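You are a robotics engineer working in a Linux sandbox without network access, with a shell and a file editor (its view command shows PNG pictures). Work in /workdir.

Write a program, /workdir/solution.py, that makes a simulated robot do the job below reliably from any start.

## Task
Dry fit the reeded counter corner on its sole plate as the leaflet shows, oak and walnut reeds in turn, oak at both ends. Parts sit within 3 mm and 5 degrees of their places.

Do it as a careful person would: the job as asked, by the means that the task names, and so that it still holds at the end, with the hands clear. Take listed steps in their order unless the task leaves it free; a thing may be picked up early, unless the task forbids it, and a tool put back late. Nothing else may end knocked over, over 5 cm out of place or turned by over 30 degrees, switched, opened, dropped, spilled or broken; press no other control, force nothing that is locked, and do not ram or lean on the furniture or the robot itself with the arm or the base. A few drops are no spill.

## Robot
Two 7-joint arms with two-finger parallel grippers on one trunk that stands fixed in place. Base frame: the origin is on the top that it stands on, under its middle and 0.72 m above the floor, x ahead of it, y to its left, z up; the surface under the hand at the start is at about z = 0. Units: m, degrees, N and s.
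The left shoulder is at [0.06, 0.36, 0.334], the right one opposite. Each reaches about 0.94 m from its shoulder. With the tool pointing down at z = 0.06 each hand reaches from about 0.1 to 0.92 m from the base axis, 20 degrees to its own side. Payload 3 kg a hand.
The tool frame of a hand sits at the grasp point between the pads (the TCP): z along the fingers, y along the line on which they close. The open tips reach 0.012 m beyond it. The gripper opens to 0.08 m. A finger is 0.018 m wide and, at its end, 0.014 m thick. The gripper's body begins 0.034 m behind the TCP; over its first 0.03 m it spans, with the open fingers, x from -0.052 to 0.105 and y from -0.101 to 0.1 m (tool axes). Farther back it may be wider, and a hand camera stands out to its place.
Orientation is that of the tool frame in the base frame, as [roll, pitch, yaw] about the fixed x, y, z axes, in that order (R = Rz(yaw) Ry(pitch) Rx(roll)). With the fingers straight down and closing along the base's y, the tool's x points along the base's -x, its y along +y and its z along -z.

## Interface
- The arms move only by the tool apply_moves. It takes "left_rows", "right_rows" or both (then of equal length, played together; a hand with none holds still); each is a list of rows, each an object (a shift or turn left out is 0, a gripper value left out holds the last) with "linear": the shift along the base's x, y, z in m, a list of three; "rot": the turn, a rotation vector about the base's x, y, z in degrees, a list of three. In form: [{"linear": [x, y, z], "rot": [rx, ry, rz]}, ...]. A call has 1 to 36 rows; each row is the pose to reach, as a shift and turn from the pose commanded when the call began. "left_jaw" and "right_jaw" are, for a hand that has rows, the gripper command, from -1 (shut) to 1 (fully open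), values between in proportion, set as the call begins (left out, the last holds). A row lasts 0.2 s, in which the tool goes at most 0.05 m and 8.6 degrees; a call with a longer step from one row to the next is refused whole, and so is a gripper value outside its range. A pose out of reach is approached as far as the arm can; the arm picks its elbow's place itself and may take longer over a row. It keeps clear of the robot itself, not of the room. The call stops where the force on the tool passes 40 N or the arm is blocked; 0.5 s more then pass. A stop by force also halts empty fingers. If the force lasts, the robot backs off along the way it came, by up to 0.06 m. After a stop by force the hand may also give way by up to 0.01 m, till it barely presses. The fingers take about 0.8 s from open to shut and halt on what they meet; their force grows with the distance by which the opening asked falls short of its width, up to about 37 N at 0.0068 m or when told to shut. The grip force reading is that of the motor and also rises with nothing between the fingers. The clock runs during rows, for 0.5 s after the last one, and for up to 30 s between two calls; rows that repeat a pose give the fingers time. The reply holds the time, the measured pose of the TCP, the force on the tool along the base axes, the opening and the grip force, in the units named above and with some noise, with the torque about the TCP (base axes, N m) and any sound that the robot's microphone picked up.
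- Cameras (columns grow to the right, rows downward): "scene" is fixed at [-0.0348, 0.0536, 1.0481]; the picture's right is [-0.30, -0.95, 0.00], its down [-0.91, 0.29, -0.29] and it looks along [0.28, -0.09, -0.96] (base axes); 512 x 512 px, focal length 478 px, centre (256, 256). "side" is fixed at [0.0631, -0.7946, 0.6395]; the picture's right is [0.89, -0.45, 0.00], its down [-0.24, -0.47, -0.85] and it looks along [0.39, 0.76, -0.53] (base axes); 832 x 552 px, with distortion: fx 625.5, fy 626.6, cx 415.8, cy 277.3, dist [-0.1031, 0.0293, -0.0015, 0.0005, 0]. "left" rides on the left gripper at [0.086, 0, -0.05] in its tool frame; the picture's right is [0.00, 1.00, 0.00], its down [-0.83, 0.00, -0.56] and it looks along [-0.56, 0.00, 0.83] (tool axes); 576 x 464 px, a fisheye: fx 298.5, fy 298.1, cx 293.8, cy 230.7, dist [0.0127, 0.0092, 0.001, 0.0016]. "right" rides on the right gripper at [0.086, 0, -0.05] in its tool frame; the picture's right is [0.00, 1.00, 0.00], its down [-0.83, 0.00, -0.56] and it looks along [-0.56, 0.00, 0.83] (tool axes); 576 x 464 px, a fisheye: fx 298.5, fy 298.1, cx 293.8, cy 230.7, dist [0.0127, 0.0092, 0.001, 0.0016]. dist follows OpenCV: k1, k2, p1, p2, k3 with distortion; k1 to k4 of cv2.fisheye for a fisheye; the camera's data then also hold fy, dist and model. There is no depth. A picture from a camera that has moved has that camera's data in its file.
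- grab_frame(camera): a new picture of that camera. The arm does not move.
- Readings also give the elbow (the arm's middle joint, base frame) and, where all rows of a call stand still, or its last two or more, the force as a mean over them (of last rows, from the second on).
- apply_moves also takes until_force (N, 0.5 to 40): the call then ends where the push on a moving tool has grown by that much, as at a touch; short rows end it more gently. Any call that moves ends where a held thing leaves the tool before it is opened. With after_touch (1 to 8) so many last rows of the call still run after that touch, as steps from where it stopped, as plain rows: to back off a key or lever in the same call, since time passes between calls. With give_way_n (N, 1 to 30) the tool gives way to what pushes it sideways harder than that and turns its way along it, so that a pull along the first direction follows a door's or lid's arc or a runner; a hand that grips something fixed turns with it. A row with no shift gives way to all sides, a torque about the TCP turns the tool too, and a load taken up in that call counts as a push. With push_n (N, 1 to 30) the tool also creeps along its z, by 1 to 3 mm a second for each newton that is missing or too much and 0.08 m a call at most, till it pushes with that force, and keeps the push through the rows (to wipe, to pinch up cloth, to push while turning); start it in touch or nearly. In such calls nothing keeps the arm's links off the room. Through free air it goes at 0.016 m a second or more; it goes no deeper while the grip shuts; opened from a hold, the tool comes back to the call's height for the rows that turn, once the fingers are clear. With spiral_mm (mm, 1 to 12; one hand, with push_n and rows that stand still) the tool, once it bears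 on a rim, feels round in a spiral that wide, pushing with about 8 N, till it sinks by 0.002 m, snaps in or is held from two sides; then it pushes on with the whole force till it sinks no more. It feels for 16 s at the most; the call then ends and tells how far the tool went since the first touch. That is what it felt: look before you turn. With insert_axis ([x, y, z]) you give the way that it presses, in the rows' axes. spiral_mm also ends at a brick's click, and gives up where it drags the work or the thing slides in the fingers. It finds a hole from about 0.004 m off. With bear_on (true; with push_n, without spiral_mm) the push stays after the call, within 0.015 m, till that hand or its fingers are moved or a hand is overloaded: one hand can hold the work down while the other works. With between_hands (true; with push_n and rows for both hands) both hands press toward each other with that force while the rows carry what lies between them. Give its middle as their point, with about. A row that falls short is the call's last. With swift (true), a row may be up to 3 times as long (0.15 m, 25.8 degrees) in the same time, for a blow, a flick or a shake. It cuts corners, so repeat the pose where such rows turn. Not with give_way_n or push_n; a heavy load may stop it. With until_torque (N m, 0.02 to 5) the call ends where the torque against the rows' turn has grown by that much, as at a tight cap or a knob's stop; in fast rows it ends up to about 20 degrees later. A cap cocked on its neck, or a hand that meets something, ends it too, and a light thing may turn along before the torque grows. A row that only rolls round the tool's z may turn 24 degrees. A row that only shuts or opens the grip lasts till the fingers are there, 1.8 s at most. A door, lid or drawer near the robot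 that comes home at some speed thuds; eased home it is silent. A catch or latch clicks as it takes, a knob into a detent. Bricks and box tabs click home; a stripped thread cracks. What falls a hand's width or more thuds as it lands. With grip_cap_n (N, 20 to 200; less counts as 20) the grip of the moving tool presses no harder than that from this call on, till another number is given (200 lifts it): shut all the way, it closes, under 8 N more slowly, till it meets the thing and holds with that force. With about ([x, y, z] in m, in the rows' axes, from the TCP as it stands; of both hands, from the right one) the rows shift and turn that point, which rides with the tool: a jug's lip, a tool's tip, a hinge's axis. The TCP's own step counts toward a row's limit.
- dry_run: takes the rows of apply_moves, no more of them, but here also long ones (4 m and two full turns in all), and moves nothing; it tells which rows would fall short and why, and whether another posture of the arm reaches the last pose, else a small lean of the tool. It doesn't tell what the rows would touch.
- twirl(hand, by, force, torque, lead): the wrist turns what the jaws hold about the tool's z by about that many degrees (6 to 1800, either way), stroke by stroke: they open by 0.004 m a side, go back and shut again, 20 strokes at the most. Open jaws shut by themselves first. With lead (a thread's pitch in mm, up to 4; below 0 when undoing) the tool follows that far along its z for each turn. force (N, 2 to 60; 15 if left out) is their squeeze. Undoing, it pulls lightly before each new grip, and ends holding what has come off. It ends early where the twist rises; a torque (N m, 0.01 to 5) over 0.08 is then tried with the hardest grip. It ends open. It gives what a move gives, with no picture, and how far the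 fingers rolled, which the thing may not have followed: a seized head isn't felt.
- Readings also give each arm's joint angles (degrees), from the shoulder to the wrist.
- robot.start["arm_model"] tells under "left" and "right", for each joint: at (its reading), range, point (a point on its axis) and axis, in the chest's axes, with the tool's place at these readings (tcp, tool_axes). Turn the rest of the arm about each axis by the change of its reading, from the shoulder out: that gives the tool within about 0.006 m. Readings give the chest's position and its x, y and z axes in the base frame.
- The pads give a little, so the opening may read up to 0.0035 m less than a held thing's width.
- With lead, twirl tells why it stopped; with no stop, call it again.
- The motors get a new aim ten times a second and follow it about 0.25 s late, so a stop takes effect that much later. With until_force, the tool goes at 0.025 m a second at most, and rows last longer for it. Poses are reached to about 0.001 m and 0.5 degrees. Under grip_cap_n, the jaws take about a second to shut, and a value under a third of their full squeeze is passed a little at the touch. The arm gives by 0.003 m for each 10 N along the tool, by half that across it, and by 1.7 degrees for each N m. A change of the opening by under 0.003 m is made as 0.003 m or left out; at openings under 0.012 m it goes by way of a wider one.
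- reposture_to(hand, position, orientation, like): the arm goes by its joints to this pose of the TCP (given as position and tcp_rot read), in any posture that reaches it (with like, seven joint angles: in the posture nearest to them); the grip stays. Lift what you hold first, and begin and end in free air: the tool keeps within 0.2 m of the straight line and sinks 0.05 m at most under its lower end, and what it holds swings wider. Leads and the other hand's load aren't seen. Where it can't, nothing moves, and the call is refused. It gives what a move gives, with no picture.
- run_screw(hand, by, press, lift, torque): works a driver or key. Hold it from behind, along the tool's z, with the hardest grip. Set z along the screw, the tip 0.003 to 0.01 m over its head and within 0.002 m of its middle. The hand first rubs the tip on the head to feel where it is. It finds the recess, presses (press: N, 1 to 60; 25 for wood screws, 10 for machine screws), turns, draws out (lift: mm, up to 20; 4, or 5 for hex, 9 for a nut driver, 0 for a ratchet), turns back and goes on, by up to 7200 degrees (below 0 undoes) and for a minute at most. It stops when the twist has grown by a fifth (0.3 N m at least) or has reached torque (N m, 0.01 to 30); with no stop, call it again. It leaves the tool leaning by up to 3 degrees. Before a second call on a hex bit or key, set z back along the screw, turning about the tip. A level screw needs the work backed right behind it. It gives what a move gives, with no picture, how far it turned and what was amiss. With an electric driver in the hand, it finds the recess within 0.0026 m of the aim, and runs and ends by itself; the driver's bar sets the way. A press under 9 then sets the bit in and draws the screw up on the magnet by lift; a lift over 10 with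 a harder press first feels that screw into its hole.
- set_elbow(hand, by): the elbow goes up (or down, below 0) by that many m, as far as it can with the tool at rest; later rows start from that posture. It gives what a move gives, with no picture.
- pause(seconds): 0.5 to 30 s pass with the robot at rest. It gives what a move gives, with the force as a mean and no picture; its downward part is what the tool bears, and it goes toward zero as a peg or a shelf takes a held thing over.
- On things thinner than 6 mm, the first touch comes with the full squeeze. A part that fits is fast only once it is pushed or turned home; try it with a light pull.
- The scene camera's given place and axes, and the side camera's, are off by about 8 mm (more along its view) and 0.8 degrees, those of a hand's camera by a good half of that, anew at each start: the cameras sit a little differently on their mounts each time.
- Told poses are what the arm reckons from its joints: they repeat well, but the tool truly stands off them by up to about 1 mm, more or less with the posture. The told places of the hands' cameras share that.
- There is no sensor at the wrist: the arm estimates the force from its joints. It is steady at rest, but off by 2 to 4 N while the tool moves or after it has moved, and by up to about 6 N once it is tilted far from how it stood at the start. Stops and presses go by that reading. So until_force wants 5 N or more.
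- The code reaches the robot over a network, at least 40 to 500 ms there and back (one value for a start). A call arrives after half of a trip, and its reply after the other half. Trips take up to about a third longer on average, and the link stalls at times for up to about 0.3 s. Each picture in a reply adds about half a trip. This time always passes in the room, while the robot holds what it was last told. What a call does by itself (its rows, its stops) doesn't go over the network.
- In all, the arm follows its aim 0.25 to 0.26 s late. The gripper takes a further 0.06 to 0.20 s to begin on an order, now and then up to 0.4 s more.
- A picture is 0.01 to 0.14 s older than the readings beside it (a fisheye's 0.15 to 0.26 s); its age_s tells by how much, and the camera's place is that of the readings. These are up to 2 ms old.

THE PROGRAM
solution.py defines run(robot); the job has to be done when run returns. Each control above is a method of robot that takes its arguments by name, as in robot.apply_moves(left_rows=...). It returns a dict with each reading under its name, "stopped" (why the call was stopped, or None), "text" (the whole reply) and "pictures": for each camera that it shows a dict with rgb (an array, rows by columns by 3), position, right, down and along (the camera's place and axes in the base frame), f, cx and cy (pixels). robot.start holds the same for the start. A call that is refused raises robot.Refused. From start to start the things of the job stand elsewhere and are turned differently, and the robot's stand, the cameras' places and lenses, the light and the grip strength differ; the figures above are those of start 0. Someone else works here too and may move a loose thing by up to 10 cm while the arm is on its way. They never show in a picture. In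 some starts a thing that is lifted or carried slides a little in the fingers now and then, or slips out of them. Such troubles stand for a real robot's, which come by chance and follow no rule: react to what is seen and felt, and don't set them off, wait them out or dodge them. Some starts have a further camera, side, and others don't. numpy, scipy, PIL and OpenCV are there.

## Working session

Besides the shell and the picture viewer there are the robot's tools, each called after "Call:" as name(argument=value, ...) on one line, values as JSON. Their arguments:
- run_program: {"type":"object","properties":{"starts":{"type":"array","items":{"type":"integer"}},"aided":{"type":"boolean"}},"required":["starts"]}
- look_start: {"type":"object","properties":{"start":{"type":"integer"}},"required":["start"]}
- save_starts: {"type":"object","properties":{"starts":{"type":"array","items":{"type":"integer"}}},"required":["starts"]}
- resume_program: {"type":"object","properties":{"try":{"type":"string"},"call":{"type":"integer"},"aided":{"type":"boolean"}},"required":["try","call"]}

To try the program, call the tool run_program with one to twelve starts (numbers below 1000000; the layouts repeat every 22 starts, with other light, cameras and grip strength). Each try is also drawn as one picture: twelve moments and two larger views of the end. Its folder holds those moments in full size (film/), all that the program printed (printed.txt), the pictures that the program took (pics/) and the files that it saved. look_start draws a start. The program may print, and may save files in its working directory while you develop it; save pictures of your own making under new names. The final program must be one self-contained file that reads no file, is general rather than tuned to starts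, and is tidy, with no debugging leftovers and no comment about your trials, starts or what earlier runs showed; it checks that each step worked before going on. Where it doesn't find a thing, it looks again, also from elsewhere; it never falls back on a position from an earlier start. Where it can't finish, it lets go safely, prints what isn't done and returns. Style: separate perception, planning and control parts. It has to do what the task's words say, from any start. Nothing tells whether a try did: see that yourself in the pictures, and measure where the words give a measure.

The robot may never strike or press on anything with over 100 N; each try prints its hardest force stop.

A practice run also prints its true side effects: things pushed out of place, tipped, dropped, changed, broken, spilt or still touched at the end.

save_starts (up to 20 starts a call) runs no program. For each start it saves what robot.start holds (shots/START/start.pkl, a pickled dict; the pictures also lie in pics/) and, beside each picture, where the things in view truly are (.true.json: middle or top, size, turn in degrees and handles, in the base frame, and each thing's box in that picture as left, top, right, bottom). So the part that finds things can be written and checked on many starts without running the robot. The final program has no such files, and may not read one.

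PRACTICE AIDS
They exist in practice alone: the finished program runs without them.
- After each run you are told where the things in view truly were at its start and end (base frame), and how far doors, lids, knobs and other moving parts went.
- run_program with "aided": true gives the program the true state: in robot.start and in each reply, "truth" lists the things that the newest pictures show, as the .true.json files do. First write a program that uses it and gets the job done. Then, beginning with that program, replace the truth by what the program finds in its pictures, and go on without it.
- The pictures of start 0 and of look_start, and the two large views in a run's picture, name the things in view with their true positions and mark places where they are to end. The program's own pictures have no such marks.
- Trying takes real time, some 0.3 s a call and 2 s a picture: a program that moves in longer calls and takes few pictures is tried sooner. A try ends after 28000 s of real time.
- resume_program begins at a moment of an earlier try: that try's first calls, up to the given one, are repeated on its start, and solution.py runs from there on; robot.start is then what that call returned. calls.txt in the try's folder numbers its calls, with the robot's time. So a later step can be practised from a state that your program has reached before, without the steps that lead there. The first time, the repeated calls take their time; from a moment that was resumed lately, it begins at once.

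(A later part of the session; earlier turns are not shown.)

```bash
cd /workdir && cat src/00_geometry.py src/10_models.py
```

```text
"""Dry fit the reeded counter corner on its sole plate.

The leaflet's order is kept: four studs, the top rib, five oak reeds, four
walnut reeds, three dowels, the cap.

The file has five parts: geometry, the models of the things and of the robot,
perception, planning and control. The job at the end ties them together.
Lengths are in metres; a pose is a 4 x 4 matrix in the base frame.
"""
import heapq
import itertools
from dataclasses import dataclass, replace
from functools import lru_cache, partial

import cv2
import numpy as np
from scipy.ndimage import gaussian_filter1d, maximum_filter
from scipy.spatial.transform import Rotation

# =============================================================================
# Geometry
# =============================================================================

MM = 0.001
EYE = np.eye(4)
UP = np.array([0.0, 0.0, 1.0])


def pose(position, rotation=None):
    out = np.eye(4)
    out[:3, 3] = position
    if rotation is not None:
        out[:3, :3] = rotation
    return out


def shift(x=0.0, y=0.0, z=0.0):
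    return pose((x, y, z))


def turn(axis, degrees):
    """A turn about "x", "y" or "z"."""
    a, b = {"x": (1, 2), "y": (2, 0), "z": (0, 1)}[axis]
    out = np.eye(4)
    out[a, a] = out[b, b] = np.cos(np.radians(degrees))
    out[b, a] = np.sin(np.radians(degrees))
    out[a, b] = -out[b, a]
    return out


def twist(step):
    """The pose given by a shift (first three) and a rotation vector (last three)."""
    return pose(step[:3], Rotation.from_rotvec(step[3:]).as_matrix())


def untwist(frame):
    return np.r_[frame[:3, 3], Rotation.from_matrix(frame[:3, :3]).as_rotvec()]


def inverse(frame):
    return pose(-frame[:3, :3].T @ frame[:3, 3], frame[:3, :3].T)


def carry(frame, points):
    return np.asarray(points) @ frame[:3, :3].T + frame[:3, 3]


def raised(frame, height):
    return shift(z=height) @ frame


def difference(start, end):
    """The shift and rotation vector, in base axes, that lead from one pose to another."""
    spin = cv2.Rodrigues(end[:3, :3] @ start[:3, :3].T)[0][:, 0]
    return np.r_[end[:3, 3] - start[:3, 3], spin]


def between(start, end, share):
    """The pose that lies a share of the way from one pose to another."""
    step = share * difference(start, end)
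    return pose(start[:3, 3] + step[:3], Rotation.from_rotvec(step[3:]).as_matrix() @ start[:3, :3])


def tipped(frame, centre, start, end):
    """A pose after the least turn about a centre that takes one direction to another."""
    spin = Rotation.align_vectors([end], [start])[0].as_matrix()
    return pose(centre, spin) @ pose(-centre) @ frame


def heading(frame, column=0):
    return np.degrees(np.arctan2(frame[1, column], frame[0, column]))


def lean_of(frame):
    """Degrees between a pose's z axis and the vertical, either way up."""
    return np.degrees(np.arccos(min(1.0, abs(frame[2, 2]))))


def dot(a, b):
    return np.einsum("...i,...i->...", a, b)


def cross(a, b):
    after, last = [1, 2, 0], [2, 0, 1]
    return a[..., after] * b[..., last] - a[..., last] * b[..., after]


def length(vectors):
    return np.sqrt(dot(vectors, vectors))


def unit(vectors):
    return vectors / (length(vectors)[..., None] + 1e-12)


def times(matrices, vectors):
    return (matrices @ np.asarray(vectors)[..., None])[..., 0]


def ramp(values, low, high):
    return np.clip((values - low) / (high - low), 0.0, 1.0)


def first(options):
    """The first option that is neither None nor empty."""
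    return next(filter(None, options), None)


class Boxes:
    """A set of oriented boxes: a pose and three half sizes each."""

    CORNERS = np.array(list(itertools.product((-1.0, 1.0), repeat=3)))

    def __init__(self, frames=(), halves=()):
        self.frames = np.asarray(frames, float).reshape(-1, 4, 4)
        self.halves = np.asarray(halves, float).reshape(-1, 3)

    @classmethod
    def spanning(cls, *spans):
        """Boxes from (x0, x1, y0, y1, z0, z1) in millimetres."""
        spans = np.array(spans, float).reshape(-1, 3, 2) * MM
        return cls([pose(s.mean(1)) for s in spans], np.abs(spans[..., 1] - spans[..., 0]) / 2)

    @classmethod
    def around(cls, centres, radii):
        return cls([pose(c) for c in centres], np.repeat(radii, 3))

    @classmethod
    def joined(cls, sets):
        sets = [cls()] + list(sets)
        return cls(np.concatenate([s.frames for s in sets]), np.concatenate([s.halves for s in sets]))

    def __len__(self):
        return len(self.halves)

    def __add__(self, other):
        return Boxes.joined([self, other])

    def __getitem__(self, index):
        return Boxes(self.frames[index], self.halves[index])

    @property
    def centres(self):
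        return self.frames[:, :3, 3]

    def placed(self, frames):
        """The set at one pose, or one copy of it for each of many poses."""
        frames = np.reshape(frames, (-1, 1, 4, 4))
        return Boxes(frames @ self.frames, np.tile(self.halves, (len(frames), 1)))

    def grown(self, margin):
        return Boxes(self.frames, self.halves + margin)

    def corners(self):
        return times(self.frames[:, None, :3, :3], self.CORNERS * self.halves[:, None]) + self.centres[:, None]

    def lowest(self):
        return self.centres[:, 2] - dot(np.abs(self.frames[:, 2, :3]), self.halves)

    def distances(self, points):
        """The distance of each point from each box; zero inside."""
        squares = 0.0
        for axis, half in zip(self.frames[:, :3, :3].T, self.halves.T):
            squares = squares + np.maximum(np.abs(points @ axis - dot(axis.T, self.centres)) - half, 0.0) ** 2
        return np.sqrt(squares)

    def _parting_axes(self, other, pairs):
        """For pairs of boxes: the axes that might part them, and their offset and joint extent along each."""
        i, j = np.nonzero(pairs)
        a = np.swapaxes(self.frames[i, :3, :3], 1, 2)
        b = np.swapaxes(other.frames[j, :3, :3], 1, 2)
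        axes = np.concatenate([a, b, cross(a[:, :, None], b[:, None]).reshape(-1, 9, 3)], 1)
        axes = np.where(length(axes)[..., None] > 1e-3, unit(axes), UP)
        extent = (times(np.abs(axes @ np.swapaxes(a, 1, 2)), self.halves[i])
                  + times(np.abs(axes @ np.swapaxes(b, 1, 2)), other.halves[j]))
        return axes, times(axes, other.centres[j] - self.centres[i]), extent

    def gap(self, other, within=0.03):
        """The least gap between two sets, below zero where they overlap, cut off at `within`."""
        _, offset, extent = self._parting_axes(
            other, other.distances(self.centres) - length(self.halves)[:, None] < within)
        return (np.abs(offset) - extent).max(1).min(initial=within)

    def landing(self, other, berth):
        """How far above its place the set, let down from high up, meets the bench or comes within a berth
        to the side of the other boxes. Below zero where it could go on."""
        apart = length(other.centres[:, :2] - self.centres[:, None, :2])
        axes, offset, extent = self._parting_axes(
            other, apart < length(self.halves)[:, None] + length(other.halves) + berth)
        slope = np.where(np.abs(axes[..., 2]) < 1e-9, 1e-9, axes[..., 2])
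        middle, slack = offset / slope, (extent + berth * length(axes[..., :2])) / np.abs(slope)
        low, high = (middle - slack).max(1), (middle + slack).min(1)
        return high[low < high].max(initial=-self.lowest().min())

    def hits(self, origin, rays):
        """How far each unit ray from the origin runs before it enters a box."""
        towards = self.centres - origin
        ray, box = np.nonzero(rays @ towards.T > np.sqrt(np.maximum(
            dot(towards, towards) - dot(self.halves, self.halves), 0)))
        axes = self.frames[:, :3, :3]
        pace = 1.0 / (np.einsum("nj,nji->ni", rays[ray], axes[box]) + 1e-12)
        middle, slack = np.einsum("kj,kji->ki", towards, axes)[box] * pace, self.halves[box] * np.abs(pace)
        enter, leave = (middle - slack).max(1), (middle + slack).min(1)
        out = np.full(len(rays), np.inf)
        struck = (enter < leave) & (enter > 0)
        np.minimum.at(out, ray[struck], enter[struck])
        return out


# =============================================================================
# Models of the things
# =============================================================================

ARC_INNER, ARC_OUTER, ARC_HALF_ANGLE = 135 * MM, 193 * MM, 45.0
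STUD_RADIUS, STUD_ANGLES = 152 * MM, (-36.0, -12.0, 12.0, 36.0)
REED_RADIUS, REED_ANGLES = 177.5 * MM, tuple(9.75 * k for k in range(-4, 5))
DOWEL_RADIUS, DOWEL_ANGLES = 152 * MM, (-24.0, 0.0, 24.0)
PLATE_HEIGHT, RIB_HEIGHT, CAP_HEIGHT = 24 * MM, 18 * MM, 22 * MM
STUD_LENGTH, STUD_WIDTH, STUD_THICKNESS = 102 * MM, 40 * MM, 18 * MM
TENON_LENGTH, TENON_WIDTH = 16 * MM, 22 * MM
REED_LENGTH, REED_WIDTH, REED_DEPTH = 105 * MM, 22 * MM, 18 * MM
DOWEL_LENGTH, DOWEL_WIDTH, DOWEL_DEPTH = 28 * MM, 12 * MM, 12 * MM
PLAY = 0.4 * MM
RACK_HEIGHT, RACK_FLOOR = 26 * MM, 6 * MM
LEAFLET_WIDTH, LEAFLET_LENGTH, LEAFLET_LEAN = 0.422, 0.303, 28.7


@dataclass(eq=False)
class Shape:
    """What a kind of thing looks like and what room it takes.

    `edges` has a row for each sample of an edge: its place, its direction and
    the normals of the two faces that meet there. `rims` marks the samples on
    the border of a top face, which show even where they are no outline.
    `skin` are points that show its material, the first of them its anchor;
    `halo` are points close by that do not. A `bright` thing is lighter than
    whatever borders on it.
    """
    name: str
    material: str
    edges: np.ndarray
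    rims: np.ndarray
    boxes: Boxes
    skin: np.ndarray
    halo: np.ndarray
    spacing: float
    bright: bool = False
    round: bool = False
    size: tuple = (0.0, 0.0, 0.0)


def on_arc(radius, angle, height=0.0):
    """A pose on an arc about the origin, with x along the arc and y toward its centre."""
    return turn("z", angle) @ shift(radius, 0, height) @ turn("z", 90)


def rectangle(width, depth):
    return np.array([[1, 1], [-1, 1], [-1, -1], [1, -1]]) * (width / 2, depth / 2)


def circle(diameter, count=32):
    angles = np.arange(count) * 2 * np.pi / count
    return np.c_[np.cos(angles), np.sin(angles)] * diameter / 2


def sample_edge(start, end, face_a, face_b, spacing):
    count = max(1, round(length(end - start) / spacing))
    return [(start + (end - start) * (k + 0.5) / count, unit(end - start), face_a, face_b) for k in range(count)]


def loft_edges(rings, spacing):
    """The edges of a convex solid given by (polygon, height) rings from its foot to its top."""
    rings = np.array([np.c_[polygon, np.full(len(polygon), z)] for polygon, z in rings])
    after = np.roll(rings, -1, 1)
    walls = unit(cross(after[:-1] - rings[:-1], rings[1:] - rings[:-1]))
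    faces = np.concatenate([np.broadcast_to(-UP, walls[:1].shape), walls, np.broadcast_to(UP, walls[:1].shape)])
    edges = []
    for i, j in np.ndindex(rings.shape[:2]):
        edges += sample_edge(rings[i, j], after[i, j], faces[i + 1, j], faces[i, j], spacing)
        if i < len(walls) and length(rings[i + 1, j] - rings[i, j]) > spacing:
            edges += sample_edge(rings[i, j], rings[i + 1, j], walls[i, j], walls[i, j - 1], spacing)
    return np.array(edges)


def chamfered(section, height, chamfer):
    """Rings of a bar with chamfered ends; section(less) is its polygon, narrower by `less`."""
    end, half = section(2 * chamfer), height / 2
    return [(end, -half), (section(0), chamfer - half), (section(0), half - chamfer), (end, half)]


def lattice(xs, ys, zs):
    return np.array(list(itertools.product(xs, ys, zs)), float)


def bar_points(width, thickness, height):
    """Skin and halo of a bar that lies along z about the origin."""
    across = (0.0, -0.35 * width, 0.35 * width) if width > thickness else (0.0,)
    skin = lattice(across, [0], np.array([0, -1, 1, -2, 2, -3, 3]) * (height / 2 - 6 * MM) / 3)
    stations, out = np.array([-0.25, 0, 0.25]) * height, np.array([-1, 1])
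    halo = np.concatenate([lattice(out * (width / 2 + 6 * MM), [0], stations),
                           lattice([0], out * (thickness / 2 + 6 * MM), stations),
                           lattice([0, 0], [0], out * (height / 2 + 8 * MM))])
    return skin, halo


def rod_shape(name, material, width, height, chamfer):
    spacing = width / 10
    edges = loft_edges(chamfered(lambda less: circle(width - less), height, chamfer), spacing)
    boxes = Boxes([turn("z", a) for a in (0, 60, 120)], [(0.49 * width, 0.26 * width, height / 2)] * 3)
    return Shape(name, material, edges, np.zeros(len(edges), bool), boxes, *bar_points(width, width, height),
                 spacing, round=True, size=(width, width, height))


def stud_shape():
    spacing, half = 2 * MM, STUD_LENGTH / 2 - TENON_LENGTH
    size = (STUD_WIDTH, STUD_THICKNESS, STUD_LENGTH)
    boxes = Boxes([EYE, EYE], [(STUD_WIDTH / 2, STUD_THICKNESS / 2, half),
                               (TENON_WIDTH / 2, STUD_THICKNESS / 2, STUD_LENGTH / 2)])
    body = loft_edges([(rectangle(STUD_WIDTH, STUD_THICKNESS), z) for z in (-half, half)], spacing)
    tenons = loft_edges(chamfered(lambda less: rectangle(TENON_WIDTH - less, STUD_THICKNESS - less),
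                                  STUD_LENGTH, 1.5 * MM), spacing)
    edges = np.concatenate([body[np.abs(body[:, 0, 0]) > TENON_WIDTH / 2], tenons[np.abs(tenons[:, 0, 2]) > half]])
    skin, halo = bar_points(*size)
    return Shape("stud", "plywood", edges, np.zeros(len(edges), bool), boxes, skin[boxes.distances(skin).min(1) == 0],
                 halo, spacing, size=size)


def arc_outline(inner=ARC_INNER, outer=ARC_OUTER, half_angle=ARC_HALF_ANGLE):
    angles = np.radians(np.linspace(-half_angle, half_angle, 61))
    ring = np.c_[np.cos(angles), np.sin(angles)]
    return np.concatenate([ring * outer, ring[::-1] * inner])


def arc_holes(with_dowels):
    holes = [(on_arc(REED_RADIUS, a), circle(REED_WIDTH + 2 * PLAY, 24)) for a in REED_ANGLES]
    holes += [(on_arc(STUD_RADIUS, a), rectangle(TENON_WIDTH + 2 * PLAY, STUD_THICKNESS + 2 * PLAY))
              for a in STUD_ANGLES]
    if with_dowels:
        holes += [(on_arc(DOWEL_RADIUS, a), circle(DOWEL_WIDTH + 2 * PLAY, 16)) for a in DOWEL_ANGLES]
    return [polygon @ frame[:2, :2].T + frame[:2, 3] for frame, polygon in holes]


def arc_shape(name, material, height, holes=()):
    """A quarter ring; its origin is the ring's centre, level with its underside."""
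    spacing, edges = 3 * MM, []
    for polygon in [arc_outline()] + [hole[::-1] for hole in holes]:
        corners = np.c_[polygon, np.full(len(polygon), height)]
        for start, end in zip(corners, np.roll(corners, -1, 0)):
            edges += sample_edge(start, end, UP, unit(cross(end - start, UP)), spacing)
    middle, width = (ARC_INNER + ARC_OUTER) / 2, ARC_OUTER - ARC_INNER
    angles = np.linspace(-40.5, 40.5, 10)
    boxes = Boxes([on_arc(middle, a, height / 2) for a in angles], [(14 * MM, width / 2, height / 2)] * len(angles))

    def spots(radii, angles):
        return np.array([on_arc(r * MM, a, height)[:3, 3] for r in radii for a in angles])

    skin = spots((142, 161), (6, -6, -18, 18, -30, 30, -43, 43))
    halo = np.r_[spots((126, 202), np.linspace(-42, 42, 8)), spots((145, 164, 183), (-48.5, 48.5))]
    return Shape(name, material, np.array(edges), np.ones(len(edges), bool), boxes, skin, halo, spacing,
                 bright=bool(holes), size=(width, width, height))


def face_points(width, depth, height, border):
    """Skin and halo of a level rectangle about the z axis."""
    steps, out = np.array([0, -0.5, 0.5, -1, 1]), np.array([-1, 1])
    skin = lattice(steps * (width / 2 - border), steps * (depth / 2 - border), [height])
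    halo = np.r_[lattice(out * (width / 2 + border), steps * 0.4 * depth, [height]),
                 lattice(steps * 0.4 * width, out * (depth / 2 + border), [height])]
    return skin, halo


def block_shape(name, material, width, depth, height):
    spacing = 5 * MM
    edges = loft_edges([(rectangle(width, depth), z) for z in (0, height)], spacing)
    return Shape(name, material, edges, edges[:, 2, 2] > 0.99,
                 Boxes(shift(z=height / 2), (width / 2, depth / 2, height / 2)),
                 *face_points(width, depth, height, 9 * MM), spacing, size=(width, depth, height))


def leaflet_shape():
    """A board that leans back, toward its x, from the middle of its foot."""
    board = turn("y", LEAFLET_LEAN - 90) @ shift(LEAFLET_LENGTH / 2, 0, -2 * MM)
    flat = block_shape("leaflet", "paper", LEAFLET_LENGTH, LEAFLET_WIDTH, 2 * MM)
    edges = flat.edges[flat.rims] @ board[:3, :3].T
    edges[:, 0] += board[:3, 3]
    skin, halo = (carry(board, points) for points in face_points(LEAFLET_LENGTH, LEAFLET_WIDTH, 2 * MM, 14 * MM))
    across = np.linspace(-0.45, 0.45, 12) * LEAFLET_WIDTH
    skin = np.r_[lattice([8 * MM], across, [10 * MM]), skin]
    halo = np.r_[lattice([-10 * MM], across, [8 * MM]), halo[halo[:, 2] > 0]]
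    return Shape("leaflet", "paper", edges, np.ones(len(edges), bool), flat.boxes.placed(board), skin, halo,
                 flat.spacing, bright=True, size=flat.size)


PLATE = arc_shape("sole plate", "plywood", PLATE_HEIGHT, arc_holes(False))
RIB = arc_shape("top rib", "plywood", RIB_HEIGHT, arc_holes(True))
CAP = arc_shape("cap", "oak board", CAP_HEIGHT)
STUD = stud_shape()
OAK_REED = rod_shape("oak reed", "oak", REED_WIDTH, REED_LENGTH, 2.0 * MM)
WALNUT_REED = rod_shape("walnut reed", "walnut", REED_WIDTH, REED_LENGTH, 2.0 * MM)
DOWEL = rod_shape("dowel", "beech", DOWEL_WIDTH, DOWEL_LENGTH, 1.5 * MM)
RACK = block_shape("rack", "fibreboard", 0.270, 0.110, RACK_HEIGHT)
CARTON = block_shape("carton", "card", 0.230, 0.140, 0.070)
LEAFLET = leaflet_shape()
ARCS, REEDS = (PLATE, RIB, CAP), (OAK_REED, WALNUT_REED)
BARS = (STUD, DOWEL) + REEDS
LOOSE = (RIB, CAP) + BARS
BRACKETS = Boxes([on_arc(ARC_INNER - 12 * MM, a, 10 * MM) for a in (-27, 27)], [(10 * MM, 13 * MM, 10 * MM)] * 2)
STOCK = {LEAFLET: 1, CARTON: 2, RACK: 2, RIB: 1, CAP: 1, OAK_REED: 5, WALNUT_REED: 4, STUD: 4, DOWEL: 3}


@dataclass(eq=False)
class Slot:
    """A part's place, in the sole plate's frame.

    The part begins to go in at `entry` above its place and may be let go at `drop` above it.
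    `guide` is the arc whose holes show the way.
    """
    shape: Shape
    place: np.ndarray
    entry: float
    drop: float
    guide: Shape


def leaflet_steps():
    rib_foot = PLATE_HEIGHT + STUD_LENGTH - 2 * TENON_LENGTH
    rib_top, reed_foot = rib_foot + RIB_HEIGHT, PLATE_HEIGHT - REED_DEPTH
    studs = [Slot(STUD, on_arc(STUD_RADIUS, a, (PLATE_HEIGHT + rib_foot) / 2), TENON_LENGTH, 7 * MM, PLATE)
             for a in sorted(STUD_ANGLES, key=abs, reverse=True)]
    oak, walnut = ([Slot(shape, on_arc(REED_RADIUS, a, reed_foot + REED_LENGTH / 2), rib_top - reed_foot, 50 * MM, RIB)
                    for a in REED_ANGLES[k::2]] for k, shape in enumerate(REEDS))
    dowels = [Slot(DOWEL, on_arc(DOWEL_RADIUS, a, rib_top - DOWEL_DEPTH + DOWEL_LENGTH / 2), DOWEL_DEPTH, 8 * MM, RIB)
              for a in DOWEL_ANGLES]
    return (studs + [Slot(RIB, shift(z=rib_foot), TENON_LENGTH, 5 * MM, PLATE)] + oak + walnut + dowels
            + [Slot(CAP, shift(z=rib_top), DOWEL_LENGTH - DOWEL_DEPTH, 5 * MM, RIB)])


SLOTS = leaflet_steps()


@dataclass(eq=False)
class Thing:
    """A thing at a pose, and the slot that it has been fitted to, if any."""
    shape: Shape
    pose: np.ndarray
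    slot: Slot = None

    @property
    def boxes(self):
        return self.shape.boxes.placed(self.pose)

    @property
    def middle(self):
        return self.boxes.centres.mean(0)

    @property
    def lying(self):
        return self.shape in BARS and lean_of(self.pose) > 20

    def at(self, frame):
        return Thing(self.shape, frame)


def boxes_of(things):
    return Boxes.joined(thing.boxes for thing in things)


# =============================================================================
# Model of the robot
# =============================================================================

HANDS = ("left", "right")
JAW_OPEN = 80 * MM
FINGER_TIP = 12 * MM
TOOL_DOWN = turn("y", 180)
REST = np.radians([15, -44, 0, 95, 0, 110, -45])
CAMERA_MOUNT = shift(0.0864, 0, -0.0503) @ turn("y", -34.2) @ turn("z", 90)
CAMERA_POST = Boxes.spanning((-60, 58, -56, 56, 0, 110), (-110, 10, -35, 35, 0, 300), (-150, -20, -45, 45, 0, 1000),
                             (-200, 60, -130, 130, 930, 1200))
PALM = Boxes.spanning((-22, 22, -102, 102, -60, -34), (-33, 33, -104, 104, -110, -60),
                      (-53, -30, -18, 18, -88, -44), (70, 107, -18, 18, -88, -44),
                      (20, 80, -10, 10, -100, -66), (-46, 46, -100, 100, -160, -110))


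@lru_cache(maxsize=256)
def fingers(opening):
    """Both fingers in the tool frame, each as a pad and two steps of its slanting stem."""
    half = opening / 2 / MM
    return Boxes.spanning(*[(-x, x, side * (half + near), side * (half + far), low, high) for side in (-1, 1)
                            for x, near, far, low, high in ((9, 0, 14, -8, 12), (10, 3, 20, -18, -8),
                                                            (11, 3, 27, -34, -18))])


def skew_of(axis):
    x, y, z = axis
    return np.array([[0, -z, y], [z, 0, -x], [-y, x, 0.0]])


def about(axis, angles):
    skew, angles = skew_of(axis), np.asarray(angles)[..., None, None]
    return np.eye(3) + np.sin(angles) * skew + (1 - np.cos(angles)) * (skew @ skew)


def angle_about(axis, start, end):
    return np.arctan2(dot(cross(start, end), axis), dot(start, end) - dot(start, axis) * dot(end, axis))


def two_turns(outer, inner, start, end, branch):
    """The angles about two crossing axes that take one vector to another, inner turn first."""
    cosine, normal = outer @ inner, cross(outer, inner)
    a = (cosine * dot(start, inner) - dot(end, outer)) / (cosine ** 2 - 1)
    b = (cosine * dot(end, outer) - dot(start, inner)) / (cosine ** 2 - 1)
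    c = branch * np.sqrt((dot(start, start) - a * a - b * b - 2 * a * b * cosine) / (normal @ normal))
    midway = a[..., None] * outer + b[..., None] * inner + c[..., None] * normal
    return angle_about(outer, midway, end), angle_about(inner, start, midway)


class ArmModel:
    """Kinematics of one arm, and balls that stand for its links. Joint angles are in radians."""

    def __init__(self, start, hand):
        model = start["arm_model"][hand]
        chest = pose(start["chest position"], np.array(start["chest axes"]).T)
        self.side = 1.0 if hand == "left" else -1.0
        self.zero, self.limits = np.radians(model["at"]), np.radians(model["range"])
        self.axes = unit(np.array(model["axis"]) @ chest[:3, :3].T)
        self.points = carry(chest, model["point"])
        self.tool = chest @ pose(model["tcp"], Rotation.from_matrix(np.array(model["tool_axes"]).T).as_matrix())
        self.shoulder = self.points[1]
        self.screws = np.zeros((7, 4, 4))
        self.screws[:, :3, :3] = [skew_of(axis) for axis in self.axes]
        self.screws[:, :3, 3] = cross(self.points, self.axes)
        self.ball_links, self.ball_centres, self.ball_radii = map(np.array, zip(*self._balls()))
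        links = self.ball_links
        self.ball_pairs = np.nonzero((links[:, None] >= 5) & (links[:, None] - links[None] >= 4))

    def _balls(self):
        shoulder, elbow, wrist = self.points[[1, 3, 5]]
        upper = unit(self.points[2] - shoulder)
        fore = self.axes[4] * np.sign(self.axes[4] @ (wrist - elbow))
        inward = -self.side * self.axes[5]
        balls = [(0, shoulder - UP * d, 0.068) for d in (0.0, 0.06, 0.12, 0.18, 0.24, 0.30)]
        balls += [(0, shoulder - (0.07, 0, 0.30), 0.085)]
        balls += [(1, shoulder + self.axes[1] * d, 0.062) for d in (-0.06, 0.06)]
        balls += [(2, shoulder + upper * d, 0.062) for d in (0.07, 0.14, 0.21)]
        balls += [(3, elbow + self.axes[3] * d, 0.062) for d in (-0.05, 0.05)]
        balls += [(4, wrist - fore * d, 0.06) for d in (0.32, 0.26, 0.21)]
        balls += [(5, wrist - fore * d + inward * 0.075, 0.04) for d in (0.16, 0.11, 0.055, 0.0)]
        balls += [(5, wrist + inward * 0.02, 0.055)]
        balls += [(6, carry(self.tool, (0, 0, -z)), 0.048) for z in (0.14, 0.19, 0.24)]
        balls += [(7, carry(self.tool, (0, y, -0.07)), 0.038) for y in (-0.07, -0.035, 0, 0.035, 0.07)]
        balls += [(7, carry(self.tool, (0.088, 0, -0.066)), 0.025)]
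        balls += [(7, carry(self.tool, (0, y, -0.01)), 0.022) for y in (-0.045, 0.045)]
        return balls

    def _links(self, joints):
        angles = (joints - self.zero)[..., None, None]
        steps = EYE + np.sin(angles) * self.screws + (1 - np.cos(angles)) * (self.screws @ self.screws)
        frames = [np.broadcast_to(EYE, joints.shape[:-1] + (4, 4))]
        for i in range(7):
            frames.append(frames[-1] @ steps[..., i, :, :])
        return np.stack(frames, -3)

    def forward(self, joints):
        return self._links(joints)[..., 7, :, :] @ self.tool

    def balls(self, joints):
        frames = self._links(joints)[..., self.ball_links, :, :]
        return times(frames[..., :3, :3], self.ball_centres) + frames[..., :3, 3]

    def own_gap(self, joints):
        """The least gap between the arm's far and near links."""
        centres, (i, j) = self.balls(joints), self.ball_pairs
        return (length(centres[..., i, :] - centres[..., j, :]) - self.ball_radii[i] - self.ball_radii[j]).min(-1)

    def margins(self, joints):
        return np.degrees(np.minimum(joints - self.limits[:, 0], self.limits[:, 1] - joints))

    def postures(self, tool, count=80):
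        """All postures that reach a tool pose, found by sweeping the last joint."""
        shoulder, elbow, wrist, axes = *self.points[[1, 3, 5]], self.axes
        motion = tool @ inverse(self.tool)
        t7 = np.linspace(*self.limits[6], count) - self.zero[6]
        r7 = about(axes[6], t7)
        seen = times(r7, carry(inverse(motion), shoulder) - self.points[6]) + self.points[6] - wrist
        upper, fore = shoulder - elbow, wrist - elbow
        found = []
        with np.errstate(invalid="ignore"):
            bend = np.arccos((upper @ upper + fore @ fore - dot(seen, seen)) / (2 * length(upper) * length(fore)))
            now = angle_about(axes[3], upper, fore)
            t4 = np.sign(now) * bend - now
            for wrist_branch, shoulder_branch in itertools.product((1, -1), repeat=2):
                t6, t5 = two_turns(axes[5], axes[4], times(about(axes[3], -t4), upper) - fore, seen, wrist_branch)
                outer = about(axes[3], t4) @ about(axes[4], -t5) @ about(axes[5], -t6) @ r7
                inner = motion[:3, :3] @ np.swapaxes(outer, 1, 2)
                t1, t2 = two_turns(axes[0], axes[1], axes[2], inner @ axes[2], shoulder_branch)
                left = np.swapaxes(about(axes[0], t1) @ about(axes[1], t2), 1, 2) @ inner
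                t3 = angle_about(axes[2], axes[3], left @ axes[3])
                found.append(np.c_[t1, t2, t3, t4, -t5, -t6, t7] + self.zero)
            middle = self.limits.mean(1)
            found = (np.concatenate(found) - middle + np.pi) % (2 * np.pi) - np.pi + middle
            return found[self.margins(found).min(1) > 0]

    def follow(self, joints, tools):
        """The postures of least motion along a row of tool poses, or None where it loses them."""
        track = []
        for tool in tools:
            for _ in range(8):
                links = self._links(joints)
                now = links[7] @ self.tool
                error = difference(now, tool)
                if length(error) < 5e-4:
                    break
                axes = times(links[:7, :3, :3], self.axes)
                points = times(links[:7, :3, :3], self.points) + links[:7, :3, 3]
                jacobian = np.c_[cross(axes, now[:3, 3] - points), axes].T
                joints = joints + jacobian.T @ np.linalg.solve(jacobian @ jacobian.T + 1e-5 * np.eye(6), error)
            else:
                return None
            track.append(joints)
        return np.array(track)
```

```bash
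cd /workdir && cat src/20_perception.py
```

```text
# =============================================================================
# Perception: pictures
# =============================================================================

# Each material's range of hue (degrees), saturation and brightness, in log colour ratios against the bench top.
MATERIALS = {"plywood": ((52, 66), (0.21, 0.49), (-0.7, 1.2)),
             "oak": ((55, 68), (0.45, 0.92), (-1.1, 0.9)),
             "oak board": ((47, 58), (0.40, 0.75), (-1.1, 0.5)),
             "walnut": ((20, 55), (0.25, 0.98), (-3.0, -0.22)),
             "beech": ((49, 62), (0.28, 0.60), (-1.0, 0.8)),
             "fibreboard": ((40, 50), (0.30, 0.56), (-1.1, 0.6)),
             "card": ((47, 59), (0.32, 0.70), (-0.9, 0.7)),
             "paper": ((-200, 200), (-1.0, 0.17), (0.2, 3.0))}


def lookup(image, pixels):
    """Values of an image at a two-dimensional array of sub-pixel places."""
    return cv2.remap(image, pixels.astype(np.float32), None, cv2.INTER_LINEAR, borderMode=cv2.BORDER_REPLICATE)


class Lens:
    """A hand's fisheye camera, with what has been learnt of how it sits on its mount."""

    def __init__(self, picture):
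        self.focal = np.array([picture["f"], picture["fy"]])
        self.centre = np.array([picture["cx"], picture["cy"]])
        self.bending = np.r_[picture["dist"][::-1], 1.0]
        self.size = np.array(picture["rgb"].shape[1::-1])
        self.error = EYE
        self.bench_colour = None
        grid = np.stack(np.meshgrid(*[np.arange(0, n, 2) for n in self.size]), -1)
        self.coarse_rays = self.rays(grid)

    def project(self, points):
        across = length(points[..., :2]) + 1e-12
        angle = np.arctan2(across, points[..., 2])
        scale = angle * np.polyval(self.bending, angle * angle) / across
        return points[..., :2] * scale[..., None] * self.focal + self.centre

    def rays(self, pixels):
        flat = (pixels - self.centre) / self.focal
        angle = bent = length(flat)
        for _ in range(6):
            angle = bent / np.polyval(self.bending, angle * angle)
        return np.concatenate([unit(flat) * np.sin(angle)[..., None], np.cos(angle)[..., None]], -1)

    def covers(self, pixels, border=6):
        inside = np.abs(pixels - (self.size - 1) / 2) < (self.size - 1) / 2 - border
        return inside[..., 0] & inside[..., 1] & (length(pixels - self.centre) < 1.06 * self.focal[0] - border)


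class View:
    """One picture of a hand's camera, with the pose of the tool and the robot's parts at that moment."""

    def __init__(self, picture, lens, opening, links):
        axes = np.array([picture["right"], picture["down"], picture["along"]]).T
        self.told = pose(picture["position"], Rotation.from_matrix(axes).as_matrix())
        self.tool = self.told @ inverse(CAMERA_MOUNT)
        self.lens = lens
        self.robot = (fingers(opening).grown(1 * MM) + PALM[:2]).placed(self.tool) + links
        self.image = cv2.GaussianBlur(picture["rgb"].astype(np.float32), (0, 0), 0.7)
        if lens.bench_colour is None:
            lens.bench_colour = self._bench_colour()

    @property
    def camera(self):
        return self.told @ self.lens.error

    @property
    def eye(self):
        return self.camera[:3, 3]

    def project(self, points):
        return self.lens.project(carry(inverse(self.camera), points))

    def _bench_colour(self):
        """The log colour of the bench top, which is cooler than what stands on it and darker than the leaflet."""
        spots = lattice(np.arange(0.1, 0.6, 0.01), np.arange(-0.4, 0.4, 0.01), [0])
        colours = np.log(self.colours(spots[self.sees(spots, Boxes())]) + 4)
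        warmth = colours[:, 0] - colours[:, 2]
        return np.median(colours[warmth < np.percentile(warmth, 40)], 0)

    def colours(self, points):
        return lookup(self.image, self.project(points)[None])[0] if len(points) else np.zeros((0, 3))

    def likeness(self, material, colours=None):
        """From 0 to 1, how much each pixel, or each of the given colours, looks like a material."""
        logs = np.log((self.image if colours is None else colours) + 4) - self.lens.bench_colour
        red, yellow = np.moveaxis(-np.diff(logs), -1, 0)
        measures = np.degrees(np.arctan2(yellow, red)), np.hypot(red, yellow), logs[..., 1]
        like = 1.0
        for values, (low, high), blur in zip(measures, MATERIALS[material], (2.5, 0.04, 0.1)):
            like = like * ramp(values, low - blur, low + blur) * ramp(-values, -high - blur, -high + blur)
        return like

    def sees(self, points, blockers, slack=1 * MM):
        """Which points lie in the picture with neither the robot nor a blocker in front of them."""
        seen = self.lens.covers(self.project(points))
        rays = points[seen] - self.eye
        seen[seen] = (self.robot + blockers).hits(self.eye, unit(rays)) > length(rays) - slack
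        return seen

    def depths(self, boxes):
        """A half-size picture of the distance to the nearest of the boxes."""
        rays = self.lens.coarse_rays
        return boxes.placed(inverse(self.camera)).hits(np.zeros(3), rays.reshape(-1, 3)).reshape(rays.shape[:2])


# =============================================================================
# Perception: fitting a model's edges to pictures
# =============================================================================

@dataclass
class Trace:
    """Edges found in one view: the model's points, the normals there and the pixels found."""
    view: View
    points: np.ndarray
    normals: np.ndarray
    pixels: np.ndarray
    weights: np.ndarray
    sharp: np.ndarray

    def misses(self, frame):
        """How many pixels each edge lies from the model, and how that changes as the model's point moves."""
        world = carry(frame, self.points)
        along = dot(self.view.project(world[:, None] + np.r_[np.zeros((1, 3)), 1e-5 * np.eye(3)]),
                    self.normals[:, None])
        return world, dot(self.pixels, self.normals) - along[:, 0], (along[:, 1:] - along[:, :1]) / 1e-5


def visible_edges(view, thing, blockers):
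    """Those samples of a thing's edges that a view should show, with the way out of the thing at each."""
    shape = thing.shape
    edges = shape.edges @ thing.pose[:3, :3].T
    edges[:, 0] += thing.pose[:3, 3]
    facing = dot(edges[:, 2:], view.eye - edges[:, :1]) > 0
    outline = facing[:, 0] != facing[:, 1]
    index = np.flatnonzero(np.where(shape.rims, facing[:, 0], outline))
    if shape is STUD:
        blockers = blockers + thing.boxes.grown(-1.6 * MM)
    index = index[view.sees(edges[index, 0], blockers)]
    outward = edges[index, 3] + np.where(shape.rims[index, None], 0.0, edges[index, 2])
    return index, edges[index, 0], edges[index, 1], outward, outline[index]


def trace_edges(view, thing, blockers, doubt):
    """Look for each visible edge of a thing within `doubt` metres of where it should be."""
    shape = thing.shape
    index, world, tangents, outward, outline = visible_edges(view, thing, blockers)
    if len(index) < 8:
        return None
    pixels = view.project(world)
    along = view.project(world + 1e-4 * tangents) - pixels
    weights = np.minimum(1.0, length(along) * shape.spacing / 1e-4 / 2.5)
    along = unit(along)
    normals = along[:, ::-1] * (1, -1)
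    normals *= np.sign(dot(view.project(world + 1e-4 * outward) - pixels, normals))[:, None]

    reach = np.clip(doubt * view.lens.focal[0] / np.median(length(world - view.eye)), 2.0, 16.0)
    steps = np.arange(-np.ceil(reach) - 3, np.ceil(reach) + 3.1, 0.5)
    line = pixels[:, None] + normals[:, None] * steps[:, None]
    colours = sum(lookup(view.image, line + k * along[:, None]) for k in (-1, 0, 1)) / 3
    slopes = 2 * gaussian_filter1d(colours, 1.0, axis=1, order=1) / (colours.mean((1, 2))[:, None, None] + 10)
    inside = np.roll(colours, 4, 1)
    darkening = np.maximum(-slopes[..., :2].mean(-1), 0)
    if shape.bright:
        strength = darkening
    else:
        like = view.likeness(shape.material, inside)
        own = unit((inside * (like[..., None] + 0.01)).sum(1))[:, None]
        shading = dot(slopes, own)
        tinting = length(slopes - shading[..., None] * own)
        strength = np.where(outline[:, None], np.hypot(2.5 * tinting, 0.3 * shading), darkening) * (0.3 + 0.7 * like)

    peaks = (strength >= np.roll(strength, 1, 1)) & (strength > np.roll(strength, -1, 1)) & (np.abs(steps) <= reach)
    best = (peaks * strength * np.exp(-0.5 * (steps / (0.7 * reach)) ** 2)).argmax(1).clip(1, len(steps) - 2)
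    rows = np.arange(len(best))
    before, top, after = (strength[rows, best + k] for k in (-1, 0, 1))
    offsets = steps[best] + 0.25 * np.clip((before - after) / (before - 2 * top + after - 1e-9), -1, 1)
    sharp = ramp(top, 0.025, 0.07) * peaks[rows, best]
    return Trace(view, shape.edges[index, 0], normals, pixels + normals * offsets[:, None], weights, sharp)


def trust(trace, misses, tolerance):
    """Weights that fade out faint edges and strays; neighbouring samples err alike, so each counts little."""
    return trace.weights * trace.sharp / (1 + (misses / tolerance) ** 2) ** 2


def tolerance_of(misses):
    return max(0.7, 2.0 * np.median(np.abs(misses)))


def narrowing(doubt):
    return [doubt, doubt / 1.5, doubt / 2.5, min(doubt / 4, 1.5 * MM), min(doubt / 4, 1 * MM)]


@dataclass
class Fit:
    """A fitted pose, the share of its visible edges that the pictures bear out, and how many those are."""
    pose: np.ndarray
    support: float
    count: float

    def holds(self, support=0.5):
        return self.support > support and self.count > 8


def support_of(traces, frame):
    total = sum(t.weights.sum() for t in traces)
    borne = sum((t.weights * t.sharp * ramp(-np.abs(t.misses(frame)[1]), -1.6, -0.8)).sum() for t in traces)
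    return Fit(frame, borne / max(total, 1e-9), total)


def fit_pose(views, thing, blockers, freedom, doubt, frame=None):
    """Move a thing until its edges lie on those of the views.

    `freedom` tells how far it may be expected to shift (m) and turn (degrees) along and about
    the axes of `frame`, which by default are the base's axes through its middle.
    """
    frame = pose(thing.middle) if frame is None else frame
    stiffness = np.diag(1 / np.maximum(np.r_[freedom[:3], np.radians(freedom[3:])], 1e-7) ** 2)
    start, moved, traces = inverse(frame) @ thing.pose, EYE, []
    for reach in narrowing(doubt):
        now = thing.at(frame @ moved @ start)
        traces = [t for t in (trace_edges(v, now, blockers, reach) for v in views) if t]
        for _ in range(3 if traces else 0):
            matrix, vector = stiffness.copy(), -stiffness @ untwist(moved)
            for trace in traces:
                world, misses, slopes = trace.misses(frame @ moved @ start)
                slopes = slopes @ frame[:3, :3]
                rows = np.c_[slopes, cross(carry(inverse(frame), world), slopes)]
                weighted = rows.T * trust(trace, misses, tolerance_of(misses))
                matrix, vector = matrix + weighted @ rows, vector + weighted @ misses
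            moved = twist(np.linalg.solve(matrix, vector)) @ moved
    fit = support_of(traces, frame @ moved @ start)
    if thing.shape.round:
        unspun = pose(fit.pose[:3, 3], thing.pose[:3, :3])
        fit.pose = tipped(unspun, fit.pose[:3, 3], thing.pose[:3, 2], fit.pose[:3, 2])
    return fit


def resting(distance, degrees):
    """The freedom of a thing that stays flat on what bears it."""
    return (distance, distance, 0, 0, 0, degrees)


def calibrate(views, plate, blockers):
    """Learn how a camera sits on its mount from views of the sole plate, and return the plate's fit."""
    lens = views[0].lens
    stiffness = np.diag(1 / np.r_[[0.008] * 3, np.radians([0.8] * 3), 1.0, 1.0, 1.0] ** 2)
    frame, middle = plate.pose, pose(plate.middle)
    for doubt in (12 * MM, 4 * MM):
        traces = []
        for view in views:
            alone = fit_pose([view], plate.at(frame), blockers, (doubt, doubt, doubt / 2, 0.7, 0.7, 4), doubt)
            if alone.holds(0.7) and alone.count > 120:
                traces.append(trace_edges(view, plate.at(alone.pose), blockers, 1 * MM))
        if len(traces) < 3:
            return Fit(frame, 0.0, 0.0)
        for _ in range(8):
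            matrix, vector = stiffness.copy(), -stiffness @ np.r_[untwist(lens.error), 0, 0, 0]
            tolerance = tolerance_of(np.concatenate([trace.misses(frame)[1] for trace in traces]))
            for trace in traces:
                world, misses, slopes = trace.misses(frame)
                camera = trace.view.camera
                local = slopes @ camera[:3, :3]
                rows = np.c_[-local, -cross(carry(inverse(camera), world), local),
                             slopes[:, :2], cross(world - middle[:3, 3], slopes)[:, 2]]
                weighted = rows.T * trust(trace, misses, tolerance)
                matrix, vector = matrix + weighted @ rows, vector + weighted @ misses
            step = np.linalg.solve(matrix, vector)
            lens.error = lens.error @ twist(step[:6])
            frame = middle @ twist(np.r_[step[6:8], 0, 0, 0, step[8]]) @ inverse(middle) @ frame
    return support_of(traces, frame)
```

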